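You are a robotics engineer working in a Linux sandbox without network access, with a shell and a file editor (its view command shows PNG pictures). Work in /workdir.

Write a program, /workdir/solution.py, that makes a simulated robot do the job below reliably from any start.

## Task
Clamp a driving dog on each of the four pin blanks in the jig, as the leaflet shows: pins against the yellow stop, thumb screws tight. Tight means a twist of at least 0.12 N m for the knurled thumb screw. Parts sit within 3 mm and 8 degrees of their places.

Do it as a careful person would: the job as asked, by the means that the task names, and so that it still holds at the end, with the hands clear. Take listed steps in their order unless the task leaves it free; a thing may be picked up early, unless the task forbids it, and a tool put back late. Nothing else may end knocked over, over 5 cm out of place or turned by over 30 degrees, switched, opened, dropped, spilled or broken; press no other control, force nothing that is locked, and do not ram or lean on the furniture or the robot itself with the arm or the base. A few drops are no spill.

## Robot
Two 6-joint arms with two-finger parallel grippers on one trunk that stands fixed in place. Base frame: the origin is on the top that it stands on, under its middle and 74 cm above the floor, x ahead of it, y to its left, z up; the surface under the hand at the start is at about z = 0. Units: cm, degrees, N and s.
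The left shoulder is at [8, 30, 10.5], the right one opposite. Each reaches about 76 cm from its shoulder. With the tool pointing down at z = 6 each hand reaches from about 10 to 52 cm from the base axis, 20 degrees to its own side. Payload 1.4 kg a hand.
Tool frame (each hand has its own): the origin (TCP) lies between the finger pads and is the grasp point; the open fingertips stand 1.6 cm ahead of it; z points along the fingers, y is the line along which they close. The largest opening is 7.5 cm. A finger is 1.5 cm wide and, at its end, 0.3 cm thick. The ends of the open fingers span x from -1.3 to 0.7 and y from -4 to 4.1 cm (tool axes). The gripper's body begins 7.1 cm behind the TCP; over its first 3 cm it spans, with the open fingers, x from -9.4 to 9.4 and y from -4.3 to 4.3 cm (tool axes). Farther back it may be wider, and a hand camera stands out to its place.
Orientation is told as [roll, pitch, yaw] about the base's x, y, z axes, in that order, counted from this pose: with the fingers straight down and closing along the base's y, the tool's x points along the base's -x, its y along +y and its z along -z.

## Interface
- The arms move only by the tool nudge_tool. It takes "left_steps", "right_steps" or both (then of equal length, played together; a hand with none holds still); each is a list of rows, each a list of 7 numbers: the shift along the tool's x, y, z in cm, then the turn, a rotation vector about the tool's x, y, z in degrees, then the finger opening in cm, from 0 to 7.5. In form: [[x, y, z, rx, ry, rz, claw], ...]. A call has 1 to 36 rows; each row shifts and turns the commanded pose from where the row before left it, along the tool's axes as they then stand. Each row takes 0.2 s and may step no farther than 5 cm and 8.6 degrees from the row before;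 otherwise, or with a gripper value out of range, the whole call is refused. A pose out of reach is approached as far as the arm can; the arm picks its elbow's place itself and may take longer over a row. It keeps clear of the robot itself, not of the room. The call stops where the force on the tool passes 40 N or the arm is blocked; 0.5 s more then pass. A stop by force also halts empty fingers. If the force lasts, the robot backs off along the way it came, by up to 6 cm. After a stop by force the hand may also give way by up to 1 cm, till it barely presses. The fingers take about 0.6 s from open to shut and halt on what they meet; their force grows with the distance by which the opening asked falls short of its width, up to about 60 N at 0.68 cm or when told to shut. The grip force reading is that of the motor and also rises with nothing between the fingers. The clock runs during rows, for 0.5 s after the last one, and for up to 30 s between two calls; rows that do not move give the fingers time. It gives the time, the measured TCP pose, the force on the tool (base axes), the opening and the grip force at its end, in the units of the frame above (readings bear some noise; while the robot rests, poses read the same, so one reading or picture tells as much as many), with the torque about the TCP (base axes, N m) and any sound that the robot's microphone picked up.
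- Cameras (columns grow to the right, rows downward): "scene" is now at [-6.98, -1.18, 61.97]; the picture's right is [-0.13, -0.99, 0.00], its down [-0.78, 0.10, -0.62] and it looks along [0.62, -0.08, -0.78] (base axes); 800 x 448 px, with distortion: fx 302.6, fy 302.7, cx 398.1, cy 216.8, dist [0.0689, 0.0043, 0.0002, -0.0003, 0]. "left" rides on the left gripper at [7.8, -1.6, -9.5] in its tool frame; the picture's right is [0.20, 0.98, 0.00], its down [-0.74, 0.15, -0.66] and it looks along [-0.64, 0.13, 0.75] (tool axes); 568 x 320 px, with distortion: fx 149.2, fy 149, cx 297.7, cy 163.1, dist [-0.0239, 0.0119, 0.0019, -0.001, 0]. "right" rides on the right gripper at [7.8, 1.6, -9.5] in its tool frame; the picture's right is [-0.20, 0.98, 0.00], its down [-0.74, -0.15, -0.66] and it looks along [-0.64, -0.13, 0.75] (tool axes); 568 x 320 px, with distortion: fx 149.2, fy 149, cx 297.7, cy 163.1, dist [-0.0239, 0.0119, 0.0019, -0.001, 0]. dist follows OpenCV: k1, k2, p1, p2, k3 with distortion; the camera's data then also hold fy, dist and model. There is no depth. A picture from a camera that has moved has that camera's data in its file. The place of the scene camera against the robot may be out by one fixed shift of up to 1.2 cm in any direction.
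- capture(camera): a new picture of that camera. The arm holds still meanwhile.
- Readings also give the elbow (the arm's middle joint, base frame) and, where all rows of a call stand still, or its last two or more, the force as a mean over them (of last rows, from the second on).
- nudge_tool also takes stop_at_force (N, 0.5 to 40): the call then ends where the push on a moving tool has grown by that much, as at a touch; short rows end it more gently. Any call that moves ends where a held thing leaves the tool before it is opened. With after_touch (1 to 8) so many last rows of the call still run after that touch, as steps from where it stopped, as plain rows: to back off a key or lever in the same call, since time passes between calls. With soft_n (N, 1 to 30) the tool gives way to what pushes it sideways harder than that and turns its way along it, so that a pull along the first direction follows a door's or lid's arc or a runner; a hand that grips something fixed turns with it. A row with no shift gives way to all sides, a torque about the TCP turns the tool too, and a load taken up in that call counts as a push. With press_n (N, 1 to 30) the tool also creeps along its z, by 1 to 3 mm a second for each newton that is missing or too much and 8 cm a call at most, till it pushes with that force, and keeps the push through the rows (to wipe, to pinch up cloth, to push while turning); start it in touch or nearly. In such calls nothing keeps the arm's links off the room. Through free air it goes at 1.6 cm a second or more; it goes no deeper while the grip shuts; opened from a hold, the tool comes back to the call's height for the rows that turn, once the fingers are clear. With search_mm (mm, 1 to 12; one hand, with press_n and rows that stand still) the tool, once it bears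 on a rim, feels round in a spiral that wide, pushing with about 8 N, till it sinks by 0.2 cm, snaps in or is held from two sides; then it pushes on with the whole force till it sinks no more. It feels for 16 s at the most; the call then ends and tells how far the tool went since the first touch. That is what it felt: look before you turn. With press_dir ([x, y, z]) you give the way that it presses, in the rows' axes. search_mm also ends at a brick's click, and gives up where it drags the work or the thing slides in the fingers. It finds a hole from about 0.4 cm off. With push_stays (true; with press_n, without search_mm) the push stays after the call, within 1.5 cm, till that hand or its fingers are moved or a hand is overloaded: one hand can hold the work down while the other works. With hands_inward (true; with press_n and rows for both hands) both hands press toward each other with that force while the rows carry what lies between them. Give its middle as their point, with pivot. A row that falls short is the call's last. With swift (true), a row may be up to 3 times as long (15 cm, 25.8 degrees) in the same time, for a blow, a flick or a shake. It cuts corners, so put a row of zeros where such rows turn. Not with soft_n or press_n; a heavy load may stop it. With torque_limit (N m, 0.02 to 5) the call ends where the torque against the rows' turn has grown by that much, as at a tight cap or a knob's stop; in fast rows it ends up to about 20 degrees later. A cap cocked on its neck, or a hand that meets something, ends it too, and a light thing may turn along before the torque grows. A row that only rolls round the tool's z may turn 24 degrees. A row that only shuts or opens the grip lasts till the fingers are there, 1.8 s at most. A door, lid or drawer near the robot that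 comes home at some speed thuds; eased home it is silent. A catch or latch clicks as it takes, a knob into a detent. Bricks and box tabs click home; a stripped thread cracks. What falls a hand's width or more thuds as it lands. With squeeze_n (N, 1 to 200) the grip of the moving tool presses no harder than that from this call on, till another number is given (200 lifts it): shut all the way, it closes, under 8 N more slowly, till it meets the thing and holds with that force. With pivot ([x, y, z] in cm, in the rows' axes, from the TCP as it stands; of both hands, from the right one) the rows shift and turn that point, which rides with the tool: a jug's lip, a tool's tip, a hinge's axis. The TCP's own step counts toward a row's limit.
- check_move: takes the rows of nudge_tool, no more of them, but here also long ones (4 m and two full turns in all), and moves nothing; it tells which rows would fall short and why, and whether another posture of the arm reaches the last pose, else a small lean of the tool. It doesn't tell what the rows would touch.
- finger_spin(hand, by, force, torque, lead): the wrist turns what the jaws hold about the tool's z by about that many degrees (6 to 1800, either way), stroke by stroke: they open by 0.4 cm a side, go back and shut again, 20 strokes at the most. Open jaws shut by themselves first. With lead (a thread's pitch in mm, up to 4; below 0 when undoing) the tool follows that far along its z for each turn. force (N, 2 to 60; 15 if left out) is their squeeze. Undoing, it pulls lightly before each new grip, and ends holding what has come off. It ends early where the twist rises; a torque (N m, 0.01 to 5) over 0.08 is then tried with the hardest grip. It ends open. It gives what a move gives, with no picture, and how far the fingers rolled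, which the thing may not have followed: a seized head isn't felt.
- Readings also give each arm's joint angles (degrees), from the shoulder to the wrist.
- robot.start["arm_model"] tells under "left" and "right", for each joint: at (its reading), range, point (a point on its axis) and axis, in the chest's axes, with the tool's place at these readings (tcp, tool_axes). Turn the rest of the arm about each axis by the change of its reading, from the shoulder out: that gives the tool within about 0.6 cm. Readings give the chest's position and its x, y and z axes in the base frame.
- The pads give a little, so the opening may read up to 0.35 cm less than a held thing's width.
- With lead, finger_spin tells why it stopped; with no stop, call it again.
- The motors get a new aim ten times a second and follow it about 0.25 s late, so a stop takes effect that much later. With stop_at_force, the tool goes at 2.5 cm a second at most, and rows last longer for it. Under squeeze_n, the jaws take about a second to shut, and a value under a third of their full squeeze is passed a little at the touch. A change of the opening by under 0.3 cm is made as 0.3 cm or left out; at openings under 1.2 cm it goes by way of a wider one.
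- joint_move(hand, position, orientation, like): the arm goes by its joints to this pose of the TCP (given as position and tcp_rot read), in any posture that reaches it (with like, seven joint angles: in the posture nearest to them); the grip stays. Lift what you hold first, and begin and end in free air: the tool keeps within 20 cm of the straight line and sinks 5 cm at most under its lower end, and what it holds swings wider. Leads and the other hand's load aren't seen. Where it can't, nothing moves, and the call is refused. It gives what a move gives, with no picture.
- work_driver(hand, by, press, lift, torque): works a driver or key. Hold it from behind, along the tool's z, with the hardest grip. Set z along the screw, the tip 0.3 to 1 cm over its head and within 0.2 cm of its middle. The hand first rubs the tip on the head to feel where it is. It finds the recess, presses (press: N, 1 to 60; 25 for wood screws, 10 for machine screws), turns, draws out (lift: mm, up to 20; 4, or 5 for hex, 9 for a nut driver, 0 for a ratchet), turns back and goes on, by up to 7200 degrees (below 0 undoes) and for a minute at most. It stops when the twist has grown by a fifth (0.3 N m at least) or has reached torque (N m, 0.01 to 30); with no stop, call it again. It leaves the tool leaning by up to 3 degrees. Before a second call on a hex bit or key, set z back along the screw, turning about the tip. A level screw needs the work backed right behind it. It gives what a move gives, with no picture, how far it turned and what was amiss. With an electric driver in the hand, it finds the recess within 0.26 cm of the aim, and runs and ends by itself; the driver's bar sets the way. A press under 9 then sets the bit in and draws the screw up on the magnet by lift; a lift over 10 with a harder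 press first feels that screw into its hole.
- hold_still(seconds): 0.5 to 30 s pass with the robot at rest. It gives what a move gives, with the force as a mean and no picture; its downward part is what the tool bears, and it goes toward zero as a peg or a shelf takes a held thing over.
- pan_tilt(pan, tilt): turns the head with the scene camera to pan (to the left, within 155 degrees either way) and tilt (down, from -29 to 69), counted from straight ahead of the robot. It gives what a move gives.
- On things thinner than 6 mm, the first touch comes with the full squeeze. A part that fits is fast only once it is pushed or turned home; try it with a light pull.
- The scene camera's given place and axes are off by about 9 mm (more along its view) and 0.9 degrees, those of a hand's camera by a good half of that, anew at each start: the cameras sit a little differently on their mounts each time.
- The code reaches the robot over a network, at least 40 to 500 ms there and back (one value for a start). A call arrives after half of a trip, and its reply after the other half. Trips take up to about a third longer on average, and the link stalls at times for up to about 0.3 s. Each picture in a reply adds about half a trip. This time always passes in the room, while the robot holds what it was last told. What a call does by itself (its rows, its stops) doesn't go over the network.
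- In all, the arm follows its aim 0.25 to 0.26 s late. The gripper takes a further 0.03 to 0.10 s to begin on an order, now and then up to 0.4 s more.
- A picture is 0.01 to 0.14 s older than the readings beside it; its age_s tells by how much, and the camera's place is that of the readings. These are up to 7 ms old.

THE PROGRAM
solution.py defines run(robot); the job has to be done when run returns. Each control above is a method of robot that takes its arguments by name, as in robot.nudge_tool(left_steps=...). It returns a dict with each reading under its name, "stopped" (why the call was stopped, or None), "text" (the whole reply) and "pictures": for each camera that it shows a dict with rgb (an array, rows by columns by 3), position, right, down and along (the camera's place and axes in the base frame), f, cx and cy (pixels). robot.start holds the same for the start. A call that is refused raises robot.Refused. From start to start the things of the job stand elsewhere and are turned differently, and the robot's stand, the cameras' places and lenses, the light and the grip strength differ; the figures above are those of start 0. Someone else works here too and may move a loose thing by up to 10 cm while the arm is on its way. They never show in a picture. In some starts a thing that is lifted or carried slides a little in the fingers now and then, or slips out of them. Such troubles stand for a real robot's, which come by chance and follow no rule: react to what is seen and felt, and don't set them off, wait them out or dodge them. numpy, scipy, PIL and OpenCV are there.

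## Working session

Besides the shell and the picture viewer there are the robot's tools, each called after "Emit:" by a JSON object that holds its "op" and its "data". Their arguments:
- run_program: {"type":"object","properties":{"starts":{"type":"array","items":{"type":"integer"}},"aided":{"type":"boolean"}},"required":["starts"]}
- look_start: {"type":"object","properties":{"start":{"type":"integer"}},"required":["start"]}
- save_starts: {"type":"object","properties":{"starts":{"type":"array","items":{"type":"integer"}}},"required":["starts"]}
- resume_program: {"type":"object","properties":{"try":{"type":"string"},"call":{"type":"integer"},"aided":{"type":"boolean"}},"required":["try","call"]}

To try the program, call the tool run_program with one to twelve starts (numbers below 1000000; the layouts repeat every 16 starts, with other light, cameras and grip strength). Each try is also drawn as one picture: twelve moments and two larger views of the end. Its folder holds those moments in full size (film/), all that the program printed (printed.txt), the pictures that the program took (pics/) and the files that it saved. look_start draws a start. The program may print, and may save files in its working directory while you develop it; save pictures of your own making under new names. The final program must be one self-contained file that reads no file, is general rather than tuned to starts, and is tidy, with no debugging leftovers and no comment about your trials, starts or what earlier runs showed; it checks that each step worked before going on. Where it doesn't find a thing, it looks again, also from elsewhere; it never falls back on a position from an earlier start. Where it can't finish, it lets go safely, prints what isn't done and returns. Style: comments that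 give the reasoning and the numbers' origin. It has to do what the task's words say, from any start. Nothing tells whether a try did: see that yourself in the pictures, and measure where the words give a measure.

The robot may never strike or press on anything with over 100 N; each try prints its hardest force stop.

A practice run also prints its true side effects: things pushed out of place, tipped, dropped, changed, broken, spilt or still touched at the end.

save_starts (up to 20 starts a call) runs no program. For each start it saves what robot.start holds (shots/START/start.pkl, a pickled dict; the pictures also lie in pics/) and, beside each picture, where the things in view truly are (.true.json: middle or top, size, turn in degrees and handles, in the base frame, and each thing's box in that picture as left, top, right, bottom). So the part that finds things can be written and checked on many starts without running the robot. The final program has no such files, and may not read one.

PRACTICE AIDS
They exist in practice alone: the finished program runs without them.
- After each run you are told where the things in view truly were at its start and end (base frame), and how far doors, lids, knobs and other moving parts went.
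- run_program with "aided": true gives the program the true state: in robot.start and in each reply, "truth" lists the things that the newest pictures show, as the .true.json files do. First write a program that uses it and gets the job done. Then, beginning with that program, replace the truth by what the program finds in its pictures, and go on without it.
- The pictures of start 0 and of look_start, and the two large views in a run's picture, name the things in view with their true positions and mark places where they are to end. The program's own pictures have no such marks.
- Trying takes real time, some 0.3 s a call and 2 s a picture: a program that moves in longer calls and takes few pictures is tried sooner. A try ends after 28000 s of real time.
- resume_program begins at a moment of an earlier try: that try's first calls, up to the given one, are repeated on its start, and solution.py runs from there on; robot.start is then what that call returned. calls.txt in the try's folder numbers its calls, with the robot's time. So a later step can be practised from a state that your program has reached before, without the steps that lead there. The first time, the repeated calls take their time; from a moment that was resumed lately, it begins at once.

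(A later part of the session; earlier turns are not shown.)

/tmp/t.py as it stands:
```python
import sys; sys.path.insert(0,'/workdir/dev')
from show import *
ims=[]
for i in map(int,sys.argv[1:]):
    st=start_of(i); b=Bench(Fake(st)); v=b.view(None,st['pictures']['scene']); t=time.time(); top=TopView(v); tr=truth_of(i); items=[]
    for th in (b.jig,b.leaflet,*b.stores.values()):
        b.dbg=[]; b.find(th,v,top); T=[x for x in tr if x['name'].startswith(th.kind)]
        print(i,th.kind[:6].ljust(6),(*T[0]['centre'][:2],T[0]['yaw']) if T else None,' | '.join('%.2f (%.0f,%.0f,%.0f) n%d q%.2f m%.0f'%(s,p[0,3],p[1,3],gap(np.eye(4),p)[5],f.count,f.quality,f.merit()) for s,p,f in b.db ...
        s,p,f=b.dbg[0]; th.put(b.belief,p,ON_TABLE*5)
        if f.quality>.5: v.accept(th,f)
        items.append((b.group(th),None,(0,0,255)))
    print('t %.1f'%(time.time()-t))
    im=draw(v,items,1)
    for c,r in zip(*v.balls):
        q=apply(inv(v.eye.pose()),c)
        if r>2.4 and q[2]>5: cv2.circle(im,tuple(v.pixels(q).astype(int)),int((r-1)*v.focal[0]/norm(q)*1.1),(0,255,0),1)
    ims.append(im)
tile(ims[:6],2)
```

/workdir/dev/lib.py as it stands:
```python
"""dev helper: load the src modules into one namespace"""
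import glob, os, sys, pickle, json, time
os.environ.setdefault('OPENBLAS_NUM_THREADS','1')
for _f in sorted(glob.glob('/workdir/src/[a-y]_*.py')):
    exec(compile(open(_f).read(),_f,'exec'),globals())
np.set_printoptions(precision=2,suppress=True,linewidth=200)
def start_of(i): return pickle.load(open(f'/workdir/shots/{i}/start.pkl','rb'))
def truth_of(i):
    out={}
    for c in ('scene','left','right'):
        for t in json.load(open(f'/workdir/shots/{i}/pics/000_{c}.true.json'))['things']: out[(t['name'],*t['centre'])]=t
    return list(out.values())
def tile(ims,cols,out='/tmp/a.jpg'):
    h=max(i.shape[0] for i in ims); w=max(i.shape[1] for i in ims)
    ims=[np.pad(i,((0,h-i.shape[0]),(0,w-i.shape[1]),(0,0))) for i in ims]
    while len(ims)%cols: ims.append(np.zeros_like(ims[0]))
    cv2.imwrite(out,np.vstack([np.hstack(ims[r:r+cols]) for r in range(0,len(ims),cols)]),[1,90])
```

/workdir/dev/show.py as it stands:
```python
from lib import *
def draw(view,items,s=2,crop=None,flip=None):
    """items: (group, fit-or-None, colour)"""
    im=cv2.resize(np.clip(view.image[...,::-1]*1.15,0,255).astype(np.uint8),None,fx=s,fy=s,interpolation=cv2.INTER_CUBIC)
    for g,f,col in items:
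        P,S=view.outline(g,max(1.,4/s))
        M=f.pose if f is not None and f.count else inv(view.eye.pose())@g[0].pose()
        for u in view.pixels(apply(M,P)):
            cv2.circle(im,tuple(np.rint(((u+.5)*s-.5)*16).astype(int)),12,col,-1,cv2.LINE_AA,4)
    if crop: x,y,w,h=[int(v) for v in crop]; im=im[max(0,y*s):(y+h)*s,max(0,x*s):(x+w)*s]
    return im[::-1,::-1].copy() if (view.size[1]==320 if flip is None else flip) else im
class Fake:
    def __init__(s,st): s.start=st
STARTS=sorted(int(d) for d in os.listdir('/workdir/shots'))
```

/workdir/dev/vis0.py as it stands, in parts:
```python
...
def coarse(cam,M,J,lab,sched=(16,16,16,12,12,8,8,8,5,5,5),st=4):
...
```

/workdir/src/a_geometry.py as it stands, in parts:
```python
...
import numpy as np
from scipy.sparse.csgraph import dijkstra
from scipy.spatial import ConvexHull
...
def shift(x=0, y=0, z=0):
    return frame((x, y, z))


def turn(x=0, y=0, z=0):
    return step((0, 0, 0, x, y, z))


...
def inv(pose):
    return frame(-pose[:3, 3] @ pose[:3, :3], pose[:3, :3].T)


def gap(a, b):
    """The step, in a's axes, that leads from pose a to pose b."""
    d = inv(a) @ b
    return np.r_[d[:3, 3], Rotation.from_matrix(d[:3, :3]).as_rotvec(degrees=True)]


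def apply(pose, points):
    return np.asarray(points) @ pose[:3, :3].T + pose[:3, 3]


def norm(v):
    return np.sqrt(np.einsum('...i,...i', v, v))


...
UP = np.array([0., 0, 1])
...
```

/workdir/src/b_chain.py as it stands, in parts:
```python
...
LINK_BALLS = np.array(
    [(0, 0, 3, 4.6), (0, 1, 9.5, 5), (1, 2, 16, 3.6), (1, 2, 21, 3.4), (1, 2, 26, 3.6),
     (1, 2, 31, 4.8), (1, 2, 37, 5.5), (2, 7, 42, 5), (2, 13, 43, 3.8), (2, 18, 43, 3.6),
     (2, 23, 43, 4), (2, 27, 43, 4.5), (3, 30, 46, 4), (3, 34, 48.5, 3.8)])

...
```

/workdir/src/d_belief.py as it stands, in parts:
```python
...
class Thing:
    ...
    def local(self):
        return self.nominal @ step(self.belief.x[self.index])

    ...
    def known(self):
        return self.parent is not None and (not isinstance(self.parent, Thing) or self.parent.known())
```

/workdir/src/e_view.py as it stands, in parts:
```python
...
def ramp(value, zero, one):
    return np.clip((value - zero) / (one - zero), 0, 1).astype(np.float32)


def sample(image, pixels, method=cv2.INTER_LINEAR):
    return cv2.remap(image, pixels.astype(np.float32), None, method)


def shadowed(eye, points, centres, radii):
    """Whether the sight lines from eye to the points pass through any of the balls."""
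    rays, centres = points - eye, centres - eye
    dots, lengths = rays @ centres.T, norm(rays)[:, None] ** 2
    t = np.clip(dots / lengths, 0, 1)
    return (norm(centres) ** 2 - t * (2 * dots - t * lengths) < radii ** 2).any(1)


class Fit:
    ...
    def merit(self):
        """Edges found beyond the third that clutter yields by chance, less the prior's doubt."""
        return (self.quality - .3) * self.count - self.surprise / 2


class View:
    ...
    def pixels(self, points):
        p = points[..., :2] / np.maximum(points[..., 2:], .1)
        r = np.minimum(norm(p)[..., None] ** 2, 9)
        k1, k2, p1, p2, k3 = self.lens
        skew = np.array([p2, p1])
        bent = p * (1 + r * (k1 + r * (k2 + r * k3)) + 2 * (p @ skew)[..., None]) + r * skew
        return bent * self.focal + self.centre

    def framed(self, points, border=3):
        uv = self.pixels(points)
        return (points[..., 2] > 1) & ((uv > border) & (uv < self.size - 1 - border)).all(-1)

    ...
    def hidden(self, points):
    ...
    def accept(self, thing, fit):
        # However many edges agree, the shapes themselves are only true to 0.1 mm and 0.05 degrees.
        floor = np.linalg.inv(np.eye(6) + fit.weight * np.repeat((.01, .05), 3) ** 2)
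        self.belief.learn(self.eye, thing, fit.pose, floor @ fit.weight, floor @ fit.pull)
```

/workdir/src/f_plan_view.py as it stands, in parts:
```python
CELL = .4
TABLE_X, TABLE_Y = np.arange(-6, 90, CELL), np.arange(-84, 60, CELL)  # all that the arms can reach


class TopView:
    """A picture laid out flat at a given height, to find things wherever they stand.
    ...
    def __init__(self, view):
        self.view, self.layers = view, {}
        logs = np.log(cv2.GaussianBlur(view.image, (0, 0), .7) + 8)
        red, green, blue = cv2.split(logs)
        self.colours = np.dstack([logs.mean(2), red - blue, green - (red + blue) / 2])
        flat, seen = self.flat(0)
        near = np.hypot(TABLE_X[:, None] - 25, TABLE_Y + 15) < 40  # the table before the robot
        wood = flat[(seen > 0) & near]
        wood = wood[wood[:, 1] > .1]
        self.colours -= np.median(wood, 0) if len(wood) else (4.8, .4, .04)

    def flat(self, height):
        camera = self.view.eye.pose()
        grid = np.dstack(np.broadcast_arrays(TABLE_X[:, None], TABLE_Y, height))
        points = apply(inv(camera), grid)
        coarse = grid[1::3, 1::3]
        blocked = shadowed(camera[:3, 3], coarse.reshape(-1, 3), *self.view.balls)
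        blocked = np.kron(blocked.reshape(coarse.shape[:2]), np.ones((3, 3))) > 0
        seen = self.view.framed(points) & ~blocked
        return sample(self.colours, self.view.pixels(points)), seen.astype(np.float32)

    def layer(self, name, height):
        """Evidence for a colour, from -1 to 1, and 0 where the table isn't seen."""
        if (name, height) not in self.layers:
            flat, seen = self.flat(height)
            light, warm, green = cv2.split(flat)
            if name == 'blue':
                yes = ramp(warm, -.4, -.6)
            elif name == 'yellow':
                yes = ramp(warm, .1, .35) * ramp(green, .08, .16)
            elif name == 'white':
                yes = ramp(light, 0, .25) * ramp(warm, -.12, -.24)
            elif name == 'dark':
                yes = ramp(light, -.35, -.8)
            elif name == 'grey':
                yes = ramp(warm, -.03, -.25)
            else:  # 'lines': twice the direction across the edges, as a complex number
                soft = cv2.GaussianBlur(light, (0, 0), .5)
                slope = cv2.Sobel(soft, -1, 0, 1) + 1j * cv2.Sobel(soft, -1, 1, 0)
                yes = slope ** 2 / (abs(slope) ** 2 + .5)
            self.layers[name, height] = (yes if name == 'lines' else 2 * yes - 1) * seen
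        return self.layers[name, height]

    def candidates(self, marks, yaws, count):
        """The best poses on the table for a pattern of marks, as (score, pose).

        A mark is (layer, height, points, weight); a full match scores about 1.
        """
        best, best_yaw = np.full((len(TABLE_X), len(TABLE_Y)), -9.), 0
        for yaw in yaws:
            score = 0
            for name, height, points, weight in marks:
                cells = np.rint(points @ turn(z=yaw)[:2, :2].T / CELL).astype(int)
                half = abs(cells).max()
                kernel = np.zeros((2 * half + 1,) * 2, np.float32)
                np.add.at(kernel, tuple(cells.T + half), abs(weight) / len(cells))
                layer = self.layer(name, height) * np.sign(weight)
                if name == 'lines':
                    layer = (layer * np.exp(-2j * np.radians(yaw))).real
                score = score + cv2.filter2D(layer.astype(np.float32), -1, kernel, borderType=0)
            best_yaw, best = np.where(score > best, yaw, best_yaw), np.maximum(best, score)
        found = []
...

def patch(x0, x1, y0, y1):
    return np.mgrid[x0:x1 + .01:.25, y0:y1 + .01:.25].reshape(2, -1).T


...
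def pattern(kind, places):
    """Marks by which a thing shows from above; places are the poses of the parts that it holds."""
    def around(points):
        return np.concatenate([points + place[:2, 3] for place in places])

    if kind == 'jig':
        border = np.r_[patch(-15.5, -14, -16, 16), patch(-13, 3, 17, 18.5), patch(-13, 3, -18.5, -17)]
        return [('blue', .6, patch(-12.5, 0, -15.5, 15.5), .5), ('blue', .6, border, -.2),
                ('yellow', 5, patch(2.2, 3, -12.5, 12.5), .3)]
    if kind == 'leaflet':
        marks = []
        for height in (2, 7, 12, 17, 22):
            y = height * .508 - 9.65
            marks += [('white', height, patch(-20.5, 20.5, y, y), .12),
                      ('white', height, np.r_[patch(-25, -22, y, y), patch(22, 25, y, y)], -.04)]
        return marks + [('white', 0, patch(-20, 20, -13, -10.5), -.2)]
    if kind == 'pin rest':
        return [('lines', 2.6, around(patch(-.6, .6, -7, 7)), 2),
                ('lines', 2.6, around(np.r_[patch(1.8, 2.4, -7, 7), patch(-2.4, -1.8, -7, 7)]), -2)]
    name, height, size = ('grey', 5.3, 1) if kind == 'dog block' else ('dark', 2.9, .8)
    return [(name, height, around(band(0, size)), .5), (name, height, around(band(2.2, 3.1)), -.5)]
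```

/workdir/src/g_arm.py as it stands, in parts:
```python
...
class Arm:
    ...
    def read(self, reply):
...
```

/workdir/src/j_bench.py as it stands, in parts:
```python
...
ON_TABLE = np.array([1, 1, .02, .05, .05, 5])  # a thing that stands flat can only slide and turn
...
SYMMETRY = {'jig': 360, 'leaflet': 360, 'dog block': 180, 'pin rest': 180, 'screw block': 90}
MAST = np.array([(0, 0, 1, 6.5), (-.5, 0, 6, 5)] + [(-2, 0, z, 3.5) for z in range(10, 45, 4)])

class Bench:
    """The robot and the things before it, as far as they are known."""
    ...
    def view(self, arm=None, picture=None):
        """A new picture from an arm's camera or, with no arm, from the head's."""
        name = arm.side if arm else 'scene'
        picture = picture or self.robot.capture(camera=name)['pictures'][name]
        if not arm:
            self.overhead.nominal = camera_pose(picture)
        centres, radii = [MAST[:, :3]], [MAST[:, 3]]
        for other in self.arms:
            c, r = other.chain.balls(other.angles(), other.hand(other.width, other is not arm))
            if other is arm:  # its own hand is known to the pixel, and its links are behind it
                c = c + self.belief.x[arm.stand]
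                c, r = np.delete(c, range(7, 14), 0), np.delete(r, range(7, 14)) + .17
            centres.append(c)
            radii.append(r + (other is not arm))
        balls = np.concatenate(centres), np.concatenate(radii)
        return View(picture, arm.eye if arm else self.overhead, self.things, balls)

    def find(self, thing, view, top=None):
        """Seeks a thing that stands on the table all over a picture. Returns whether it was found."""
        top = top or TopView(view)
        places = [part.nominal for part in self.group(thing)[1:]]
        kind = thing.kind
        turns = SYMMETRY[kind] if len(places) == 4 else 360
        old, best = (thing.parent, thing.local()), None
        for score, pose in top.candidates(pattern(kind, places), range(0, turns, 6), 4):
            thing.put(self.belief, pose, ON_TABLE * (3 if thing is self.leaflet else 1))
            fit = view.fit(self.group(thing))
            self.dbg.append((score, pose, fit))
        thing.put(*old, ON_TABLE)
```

View /tmp/a.jpg

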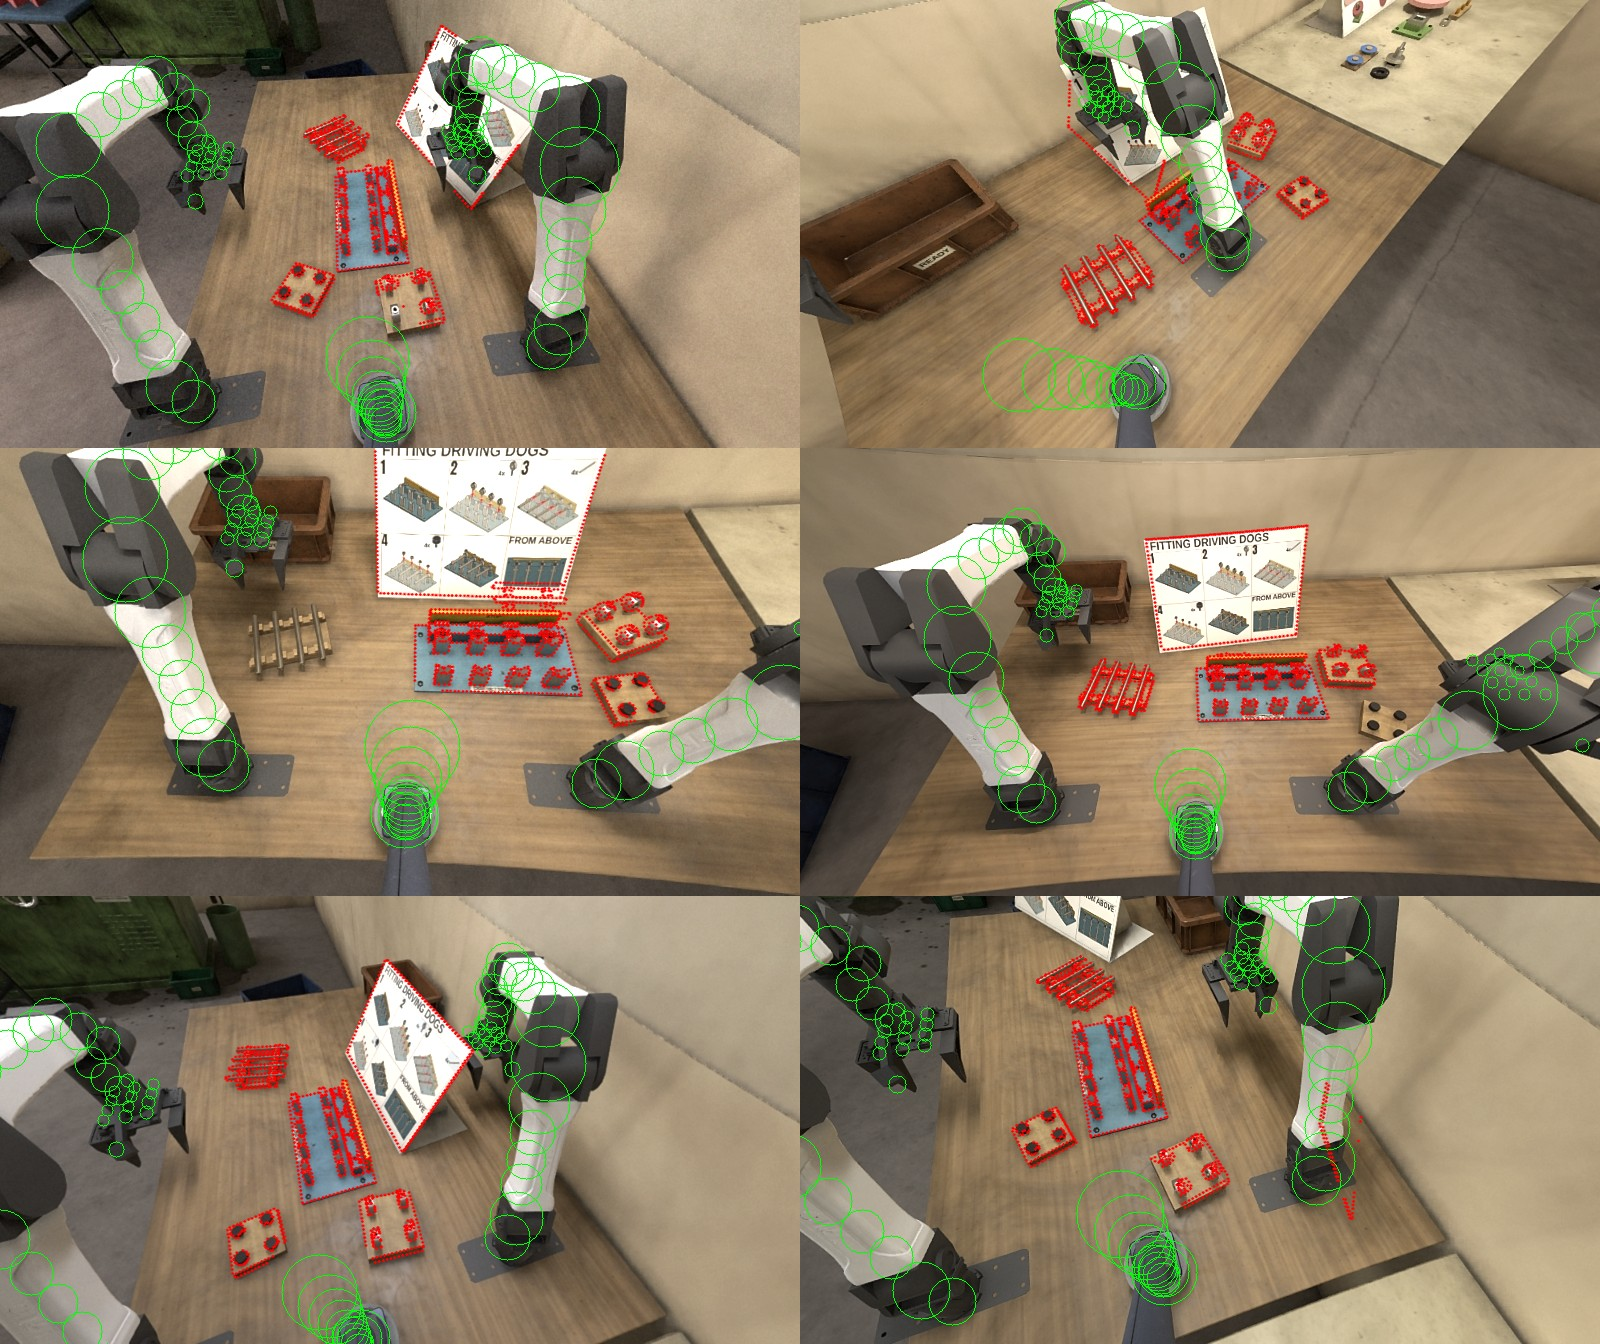

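```bash
cd /workdir; cat > dev/env.sh <<'E'
export OPENBLAS_NUM_THREADS=1 MALLOC_TRIM_THRESHOLD_=1000000000 MALLOC_MMAP_THRESHOLD_=1000000000
E
python -m cProfile -s tottime /tmp/t.py 0 | head -24 | tail -17; . dev/env.sh; python -m cProfile -s tottime /tmp/t.py 0 | head -24 | tail -19
```

```text
   Ordered by: internal time

   ncalls  tottime  percall  cumtime  percall filename:lineno(function)
      990   20.316    0.021   20.316    0.021 {filter2D}
      278    1.551    0.006    2.178    0.008 e_view.py:14(shadowed)
     2805    0.895    0.000    1.021    0.000 e_view.py:45(pixels)
      714    0.689    0.001    0.689    0.001 _methods.py:98(_clip)
      200    0.488    0.002    1.631    0.008 e_view.py:130(misses)
        5    0.457    0.091   22.980    4.596 f_plan_view.py:54(candidates)
     3311    0.248    0.000    0.249    0.000 a_geometry.py:50(apply)
     5681    0.205    0.000    0.205    0.000 {Rodrigues}
     6564    0.189    0.000    0.189    0.000 {built-in method numpy._core._multiarray_umath.c_einsum}
       20    0.153    0.008    2.059    0.103 e_view.py:115(search)
     7587    0.138    0.000    0.138    0.000 {method 'reduce' of 'numpy.ufunc' objects}
     6741    0.108    0.000    0.108    0.000 {method 'astype' of 'numpy.ndarray' objects}
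      708    0.107    0.000    0.107    0.000 {remap}
t 28.4
         884504 function calls (868075 primitive calls) in 29.503 seconds

   Ordered by: internal time

   ncalls  tottime  percall  cumtime  percall filename:lineno(function)
      990   22.818    0.023   22.818    0.023 {filter2D}
      278    1.031    0.004    1.302    0.005 e_view.py:14(shadowed)
     2805    0.879    0.000    1.012    0.000 e_view.py:45(pixels)
        5    0.510    0.102   24.618    4.924 f_plan_view.py:54(candidates)
      200    0.487    0.002    1.582    0.008 e_view.py:130(misses)
      714    0.335    0.000    0.335    0.000 _methods.py:98(_clip)
     3311    0.261    0.000    0.262    0.000 a_geometry.py:50(apply)
     5681    0.217    0.000    0.217    0.000 {Rodrigues}
     6564    0.195    0.000    0.195    0.000 {built-in method numpy._core._multiarray_umath.c_einsum}
       20    0.157    0.008    2.014    0.101 e_view.py:115(search)
     7587    0.147    0.000    0.147    0.000 {method 'reduce' of 'numpy.ufunc' objects}
     6741    0.126    0.000    0.126    0.000 {method 'astype' of 'numpy.ndarray' objects}
      708    0.112    0.000    0.112    0.000 {remap}
```

```bash
cd /workdir/src && python - <<'E'
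import re
s=open('a_geometry.py').read()
s=s.replace("from scipy.sparse","from scipy.fft import irfft2, rfft2\nfrom scipy.sparse")
open('a_geometry.py','w').write(s)
s=open('b_chain.py').read()
s=s.replace("""    [(0, 0, 3, 4.6), (0, 1, 9.5, 5), (1, 2, 16, 3.6), (1, 2, 21, 3.4), (1, 2, 26, 3.6),
     (1, 2, 31, 4.8), (1, 2, 37, 5.5), (2, 7, 42, 5), (2, 13, 43, 3.8), (2, 18, 43, 3.6),
     (2, 23, 43, 4), (2, 27, 43, 4.5), (3, 30, 46, 4), (3, 34, 48.5, 3.8)])""",
"""    [(0, 0, 3, 4.6), (0, 1, 9.5, 5), (1, 2, 16, 3.6), (1, 2, 21, 3.6), (1, 2, 26, 4),
     (1, 2, 31, 5), (1, 2, 37, 5.5), (2, 5, 43, 5.8), (2, 12, 44, 4.5), (2, 17, 44, 4.2),
     (2, 22, 44, 4.2), (2, 27, 43.5, 4.5), (3, 30, 46, 4), (3, 34, 48.5, 3.8)])""")
open('b_chain.py','w').write(s)
s=open('f_plan_view.py').read()
s=s.replace("np.arange(-6, 90, CELL)","np.arange(-6, 102, CELL)")
s=s.replace("""        blocked = shadowed(camera[:3, 3], coarse.reshape(-1, 3), *self.view.balls)
        blocked = np.kron(blocked.reshape(coarse.shape[:2]), np.ones((3, 3))) > 0
        seen = self.view.framed(points) & ~blocked
        return sample(self.colours, self.view.pixels(points)), seen.astype(np.float32)
""","""        seen = self.view.framed(points[1::3, 1::3])
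        seen[seen] = ~self.view.hidden(coarse[seen])
        return sample(self.colours, self.view.pixels(points)), np.kron(seen, np.ones((3, 3), np.float32))
""")
a=s.index("    def layer("); b=s.index("def patch(")
s=s[:a]+'''    def layer(self, name, height):
        """The spectrum of a colour's evidence: from -1 to 1, and 0 where the table isn't seen."""
        flat, seen = self.flat(height)
        light, warm, green = cv2.split(flat)
        if name == 'lines':  # twice the direction across the edges, as cosine and sine
            soft = cv2.GaussianBlur(light, (0, 0), .5)
            slope = cv2.Sobel(soft, -1, 0, 1) + 1j * cv2.Sobel(soft, -1, 1, 0)
            twice = slope ** 2 / (abs(slope) ** 2 + .5)
            return rfft2(np.float32([twice.real, twice.imag]) * seen, PADDED)
        yes = {'blue': ramp(warm, -.4, -.6),
               'yellow': ramp(warm, .1, .35) * ramp(green, .08, .16),
               'white': ramp(light, 0, .25) * ramp(warm, -.12, -.24),
               'dark': ramp(light, -.35, -.8),
               'grey': ramp(warm, -.03, -.25)}[name]
        return rfft2((2 * yes - 1) * seen, PADDED)

    def candidates(self, marks, yaws, allowed):
        """The best poses on the table for a pattern of marks, as (score, pose), best first.

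        A mark is (colour, height, points, weight); a full match scores about 1.
        """
        layers = {key: self.layer(*key) for key in {mark[:2] for mark in marks}}
        best, best_yaw = np.full(allowed.shape, -9.), 0
        for yaw in yaws:
            kernels, spectrum = {key: np.zeros(PADDED, np.float32) for key in layers}, 0
            for name, height, points, weight in marks:
                cells = np.rint(points @ turn(z=yaw)[:2, :2].T / CELL).astype(int)
                np.add.at(kernels[name, height], tuple(-cells.T), weight / len(cells))
            for key, layer in layers.items():
                if key[0] == 'lines':
                    layer = np.tensordot(np.float32(turn(z=2 * yaw)[:2, 0]), layer, 1)
                spectrum = spectrum + layer * rfft2(kernels[key])
            score = irfft2(spectrum, PADDED)[:len(TABLE_X), :len(TABLE_Y)] - 9 * ~allowed
            best_yaw, best = np.where(score > best, yaw, best_yaw), np.maximum(best, score)
        while True:
            i, j = np.unravel_index(best.argmax(), best.shape)
            yield best[i, j], shift(TABLE_X[i], TABLE_Y[j]) @ turn(z=best_yaw[i, j])
            best[max(i - 8, 0):i + 9, max(j - 8, 0):j + 9] = -9


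'''+s[b:]
s=s.replace("        self.view, self.layers = view, {}","        self.view = view")
s=s.replace("can reach\n","can reach\nTABLE = np.dstack(np.broadcast_arrays(TABLE_X[:, None], TABLE_Y, 0))\nPADDED = (320, 384)\n")
s=s.replace("""        grid = np.dstack(np.broadcast_arrays(TABLE_X[:, None], TABLE_Y, height))
""","""        grid = TABLE + UP * height
""")
s=s.replace("np.hypot(TABLE_X[:, None] - 25, TABLE_Y + 15) < 40","norm(TABLE - (25, -15, 0)) < 40")
s=s.replace("for height in (2, 7, 12, 17, 22):","for height in (2, 9, 16, 23):").replace("y, y), .12)","y, y), .15)").replace("-.04)]","-.05)]")
open('f_plan_view.py','w').write(s)
s=open('j_bench.py').read()
s=s.replace("MAST = np.array([(0, 0, 1, 6.5), (-.5, 0, 6, 5)] + [(-2, 0, z, 3.5) for z in range(10, 45, 4)])",
"MAST = np.array([(0, 0, 1, 6.3), (-1, 0, 6, 4.5)] + [(-z / 4, 0, z, 3.3) for z in range(10, 45, 4)])")
s=s[:s.index("    def find(")]+'''    def find(self, thing, view):
        """Seeks a thing that stands on the table all over a picture; tells whether it was found."""
        before = thing.parent and thing.local()
        group, kind = self.group(thing), thing.kind
        thing.parent = None
        allowed = np.ones(TABLE.shape[:2], bool)
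        for other in (self.jig, *self.stores.values()):
            if other.known():
                middle, half, _ = other.shape.hull
                allowed &= (abs(apply(inv(other.pose() @ middle), TABLE)) > half + 3)[..., :2].any(2)
        marks = pattern(kind, [part.nominal for part in group[1:]])
        yaws = range(0, SYMMETRY[kind] if len(group) == 5 else 360, 6)
        spread, best = ON_TABLE * (2 if thing is self.leaflet else 1), None
        for _, (score, place) in zip(range(3), TopView(view).candidates(marks, yaws, allowed)):
            if score < .25 or best and score < .7 * best[2]:
                break
            # Four dogs stand in a square, but their block and their rings are not square.
            for pose in (place, place @ turn(z=90))[:1 + (kind == 'dog block' and len(group) == 5)]:
                thing.put(self.belief, pose, spread)
                fit = view.fit(group)
                self.dbg.append((score, pose, fit))
                if fit.quality > .55 and fit.count > 60 and (not best or fit.merit() > best[0].merit()):
                    best = fit, pose, score
        if best:
            thing.put(self.belief, best[1], ON_TABLE * (9, 9, 1, 1, 1, 4))
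            view.accept(thing, best[0])
        elif before is None:
            thing.parent = None
        else:
            thing.put(self.belief, before, ON_TABLE)
        return bool(best)
'''
open('j_bench.py','w').write(s)
E
cd /workdir; cat > /tmp/t.py <<'E'
import sys; sys.path.insert(0,'/workdir/dev')
from show import *
for i in STARTS[int(sys.argv[1])::2]:
    st=start_of(i); b=Bench(Fake(st)); v=b.view(None,st['pictures']['scene']); t=time.time(); tr=truth_of(i); out=[]
    for th in (b.jig,b.leaflet,*b.stores.values()):
        b.dbg=[]; ok=b.find(th,v); T=[x for x in tr if x['name'].startswith(th.kind)]
        s,p,f=max(b.dbg,key=lambda d:d[2].merit()) if b.dbg else (0,0,Fit())
        e=''
        if ok and T:
            g=gap(shift(*T[0]['centre'][:2])@turn(z=T[0]['yaw']),th.pose()); m=SYMMETRY[th.kind]; e='e%.1f/%.0f'%(norm(g[:2]),(g[5]+m/2)%m-m/2)
        out.append(('%s %.2f n%d q%.2f %s'%('+' if ok else '-',s,f.count,f.quality,e)).ljust(27))
    print('%2d'%i,*out,'t %.0f'%(time.time()-t))
E
. dev/env.sh; python /tmp/t.py 0 > /tmp/o0 & python /tmp/t.py 1 > /tmp/o1; wait; sort -n /tmp/o0 /tmp/o1
```

```text
 0 + 0.87 n608 q0.83           + 0.55 n115 q0.72 e1.4/-3   + 0.79 n263 q0.81 e0.6/1    + 1.02 n274 q0.75 e1.2/0    + 0.72 n159 q0.89 e0.7/1    t 7
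 1 + 0.77 n758 q0.82           + 0.81 n209 q0.84           + 0.68 n228 q0.77 e0.7/0    + 0.89 n546 q0.76 e1.1/0    + 0.80 n117 q0.91 e0.8/-0   t 7
 2 + 0.63 n769 q0.85           + 0.34 n101 q0.60           + 0.79 n281 q0.80 e1.0/-0   + 1.10 n337 q0.63 e0.7/0    + 0.82 n162 q0.95 e0.9/0    t 6
 3 + 0.42 n301 q0.84           + 0.34 n121 q0.81 e0.4/1    + 0.89 n157 q0.71 e0.9/0    + 0.66 n482 q0.77 e1.0/-0   + 0.67 n118 q0.89           t 4
 4 + 0.78 n831 q0.83           + 0.64 n162 q0.82           + 0.86 n269 q0.70 e0.7/0    + 0.84 n462 q0.71 e0.6/1    + 0.82 n157 q0.91 e0.7/1    t 5
 5 + 0.78 n716 q0.81           + 0.47 n114 q0.99           + 0.72 n244 q0.80 e1.9/-0   + 0.55 n440 q0.70 e1.6/-1   + 0.62 n112 q0.88 e1.9/-1   t 6
 6 + 0.33 n447 q0.77           - 0.52 n211 q0.28           - 0.35 n216 q0.38           + 0.73 n483 q0.68 e0.5/1    + 0.86 n109 q0.88           t 5
 7 + 0.79 n865 q0.85           + 0.65 n216 q0.84           + 0.73 n265 q0.81 e1.1/-1   + 1.12 n514 q0.71 e1.1/-0   + 0.41 n80 q0.94 e0.8/-1    t 6
 8 + 0.77 n885 q0.78           + 0.61 n146 q0.75           + 0.82 n255 q0.74 e0.4/0    + 1.20 n597 q0.69 e0.4/-0   + 0.42 n146 q0.70 e0.5/-0   t 4
 9 + 0.77 n673 q0.79           + 0.65 n261 q0.81           + 0.63 n224 q0.80 e1.3/1    + 1.10 n392 q0.67 e0.8/0    + 0.85 n154 q0.91 e1.3/0    t 5
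10 + 0.77 n684 q0.79           + 0.89 n259 q0.91           + 0.67 n198 q0.73 e1.5/1    + 0.61 n485 q0.69 e0.5/1    + 0.69 n97 q0.96 e1.4/1     t 4
11 + 0.78 n636 q0.80           + 0.90 n279 q0.88           + 0.63 n201 q0.83 e0.6/-0   + 0.81 n439 q0.74 e0.5/0    - 0.47 n92 q0.31            t 5
12 + 0.52 n686 q0.85           + 0.70 n365 q0.95           - 0.36 n225 q0.45           + 0.96 n610 q0.78 e1.2/0    + 0.37 n172 q0.69 e0.8/0    t 7
13 + 0.77 n650 q0.83           + 0.64 n265 q0.90           + 0.71 n203 q0.83 e0.1/-0   + 0.88 n390 q0.69 e0.2/-0   + 0.48 n83 q0.90 e0.2/-1    t 5
14 + 0.66 n620 q0.83           - 0.26 n138 q0.24           + 0.78 n268 q0.78 e1.2/-1   + 1.13 n266 q0.75 e1.5/-0   + 0.78 n139 q0.91 e0.9/-0   t 4
15 + 0.58 n721 q0.77           + 0.77 n247 q0.61 e1.6/0    + 0.76 n253 q0.79 e1.4/-0   + 0.95 n313 q0.65 e1.7/0    + 0.73 n187 q0.95 e1.3/-0   t 5
16 + 0.55 n629 q0.83           + 0.54 n151 q0.86 e1.9/0    + 0.79 n263 q0.81 e1.7/0    + 0.83 n240 q0.63 e1.8/1    + 0.57 n133 q0.89 e1.7/0    t 5
17 + 0.58 n839 q0.82           + 0.59 n280 q0.83           + 0.68 n262 q0.77 e0.7/-0   + 0.74 n597 q0.74 e0.8/0    + 0.82 n156 q0.95 e0.7/-1   t 4
18 + 0.66 n792 q0.83           - 0.26 n78 q0.50            + 0.74 n325 q0.78 e1.2/0    + 1.02 n362 q0.63 e1.3/1    + 0.78 n148 q0.94 e1.0/1    t 5
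19 + 0.47 n316 q0.79           + 0.33 n137 q0.59 e1.1/1    + 0.89 n156 q0.62 e0.8/0    + 0.66 n479 q0.72 e0.5/0    + 0.83 n109 q0.86           t 4
21 + 0.78 n692 q0.81           + 0.89 n138 q0.79           + 0.71 n206 q0.81 e0.7/0    + 0.74 n492 q0.69 e0.9/-1   + 0.53 n71 q0.93 e0.6/-0    t 4
22 + 0.36 n439 q0.77           - 0.54 n228 q0.35           - 0.35 n189 q0.40           + 0.68 n436 q0.72 e0.9/0    + 0.87 n102 q0.93           t 5
23 + 0.75 n787 q0.80           + 0.65 n210 q0.81           + 0.74 n237 q0.70 e0.7/0    + 1.01 n485 q0.66 e0.5/1    + 0.52 n75 q0.90 e0.8/-0    t 4
25 + 0.78 n632 q0.80           + 0.92 n269 q0.87           + 0.65 n177 q0.80 e1.1/0    + 1.08 n513 q0.70 e0.9/0    + 0.83 n112 q0.90 e1.1/0    t 5
26 + 0.78 n749 q0.83           + 0.72 n183 q0.96           + 0.65 n224 q0.82 e0.2/-1   + 0.63 n499 q0.72 e0.4/-0   + 0.50 n134 q0.72 e0.2/-0   t 5
28 + 0.53 n592 q0.79           + 0.69 n329 q0.93           - 0.29 n207 q0.39           + 0.80 n545 q0.73 e1.2/-0   + 0.44 n84 q0.77 e1.2/-0    t 5
29 + 0.77 n785 q0.81           + 0.88 n203 q0.88           + 0.70 n230 q0.78 e1.6/1    + 0.90 n561 q0.69 e0.5/1    + 0.48 n91 q0.90 e1.5/1     t 5
30 + 0.60 n610 q0.84           - 0.25 n79 q0.40            + 0.77 n247 q0.82 e1.1/-0   + 1.08 n281 q0.79 e0.8/0    + 0.79 n151 q0.91 e1.2/0    t 4
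31 + 0.85 n747 q0.87           + 0.92 n368 q0.65 e2.2/-4   + 0.78 n298 q0.88 e0.3/-0   + 1.05 n308 q0.72 e0.7/0    + 0.71 n152 q0.91 e0.4/-0   t 4
32 + 0.62 n785 q0.87           + 0.44 n127 q0.76 e1.0/-2   + 0.72 n300 q0.86 e1.4/0    + 1.12 n383 q0.66 e1.7/0    + 0.73 n198 q0.89 e1.5/0    t 4
34 + 0.59 n728 q0.85           + 0.39 n124 q0.71           + 0.76 n298 q0.82 e0.4/1    + 1.13 n300 q0.71 e1.5/2    + 0.82 n121 q0.94 e0.7/2    t 4
35 + 0.42 n320 q0.81           - 0.40 n123 q0.45           + 0.89 n159 q0.71 e0.7/-0   + 0.76 n539 q0.79 e0.5/-0   + 0.58 n118 q0.92           t 3
38 + 0.38 n450 q0.73           - 0.51 n250 q0.36           - 0.35 n199 q0.39           + 0.79 n468 q0.72 e1.6/0    + 0.91 n99 q0.84            t 4
44 + 0.64 n590 q0.79           + 0.67 n427 q0.96           - 0.36 n240 q0.35           + 0.84 n573 q0.76 e1.0/-0   + 0.45 n115 q0.83 e1.0/-1   t 4
46 + 0.68 n577 q0.84           - 0.27 n92 q0.36            + 0.76 n235 q0.82 e1.1/-0   + 0.98 n265 q0.77 e1.3/-0   + 0.78 n134 q0.94 e0.9/-0   t 3
47 + 0.60 n725 q0.85           - 0.74 n285 q0.54           + 0.72 n250 q0.85 e0.8/-0   + 1.07 n327 q0.73 e0.6/-0   + 0.74 n189 q0.96 e0.7/-0   t 5
```

```bash
cd /workdir; cat > /tmp/t2.py <<'E'
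import sys; sys.path.insert(0,'/workdir/dev')
from show import *
ims=[]
for i in (6,47,31,12,35,0):
    st=start_of(i); b=Bench(Fake(st)); v=b.view(None,st['pictures']['scene']); tr=truth_of(i); items=[]
    for th in (b.jig,b.stores['pin'],b.stores['screw']): b.dbg=[]; b.find(th,v)
    for th in (b.leaflet,b.stores['dog']):
        b.dbg=[]; ok=b.find(th,v); T=[x for x in tr if x['name'].startswith(th.kind)]
        print(i,th.kind,[(round(s,2),gap(np.eye(4),p)[[0,1,5]].round(),round(f.quality,2)) for s,p,f in b.dbg[:3]],T and (T[0]['centre'],T[0]['yaw']))
        if T: th.put(b.belief,shift(*T[0]['centre'][:2])@turn(z=T[0]['yaw']),ON_TABLE); items.append((b.group(th),None,(0,0,255)))
    ims.append(draw(v,items,2,(330 if i!=12 else 200,0,300 if i!=12 else 300,280)))
tile(ims,3)
E
. dev/env.sh; python /tmp/t2.py
```

```text
6 leaflet [(np.float64(0.54), array([ 61., -21., 180.]), np.float32(0.28)), (np.float64(0.51), array([ 64., -21., 180.]), np.float32(0.25)), (np.float64(0.51), array([ 57., -21., 180.]), np.float32(0.33))] ([57.2, -32.0, 13.3], -87.0)
6 dog block [(np.float64(0.35), array([ 43., -25., 138.]), np.float32(0.22)), (np.float64(0.35), array([  43.,  -25., -132.]), np.float32(0.25)), (np.float64(0.3), array([ 44., -34., 138.]), np.float32(0.27))] ([38.8, -62.0, 1.4], -89.0)
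47 leaflet [(np.float64(0.9), array([  54.,  -23., -174.]), np.float32(0.52)), (np.float64(0.73), array([  50.,  -22., -174.]), np.float32(0.52)), (np.float64(0.7), array([  57.,  -23., -174.]), np.float32(0.52))] ([54.4, -23.5, 13.3], -174.0)
47 dog block [(np.float64(0.73), array([ 17.,  -8., 174.]), np.float32(0.86)), (np.float64(0.73), array([ 17.,  -8., -96.]), np.float32(0.33))] ([16.8, -8.8, 1.4], 175.0)
31 leaflet [(np.float64(0.91), array([  54.,  -24., -174.]), np.float32(0.65)), (np.float64(0.74), array([  50.,  -23., -174.]), np.float32(0.67)), (np.float64(0.72), array([  58.,  -24., -174.]), np.float32(0.64))] ([54.4, -23.5, 13.3], -174.0)
31 dog block [(np.float64(0.77), array([17., -9., 84.]), np.float32(0.37)), (np.float64(0.77), array([ 17.,  -9., 174.]), np.float32(0.88))] ([16.8, -8.8, 1.4], 175.0)
12 leaflet [(np.float64(0.92), array([ 46., -26., -78.]), np.float32(0.94)), (np.float64(0.68), array([ 45., -23., -84.]), np.float32(0.93)), (np.float64(0.63), array([ 47., -30., -78.]), np.float32(0.93))] []
12 dog block [(np.float64(0.36), array([  6., -20., 132.]), np.float32(0.15)), (np.float64(0.36), array([   6.,  -20., -138.]), np.float32(0.16)), (np.float64(0.32), array([ 35., -10.,  96.]), np.float32(0.34))] ([27.3, -63.1, 1.4], -102.0)
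35 leaflet [(np.float64(0.46), array([ 52., -67., -36.]), np.float32(0.32)), (np.float64(0.42), array([ 58., -72., -36.]), np.float32(0.43)), (np.float64(0.38), array([ 62., -74., -36.]), np.float32(0.43))] ([49.2, -47.6, 13.3], -92.0)
35 dog block [(np.float64(0.87), array([ 27., -63.,  18.]), np.float32(0.47)), (np.float64(0.87), array([ 27., -63., 108.]), np.float32(0.69))] ([27.4, -62.9, 1.4], -73.0)
0 leaflet [(np.float64(0.57), array([ 76., -22., 168.]), np.float32(0.39)), (np.float64(0.57), array([ 80., -21., 156.]), np.float32(0.41)), (np.float64(0.55), array([  63.,  -27., -162.]), np.float32(0.74))] ([64.5, -29.4, 13.3], -159.0)
0 dog block [(np.float64(0.78), array([18., -6., 96.]), np.float32(0.39)), (np.float64(0.78), array([  18.,   -6., -174.]), np.float32(0.8))] ([17.6, -6.8, 1.4], -176.0)
```

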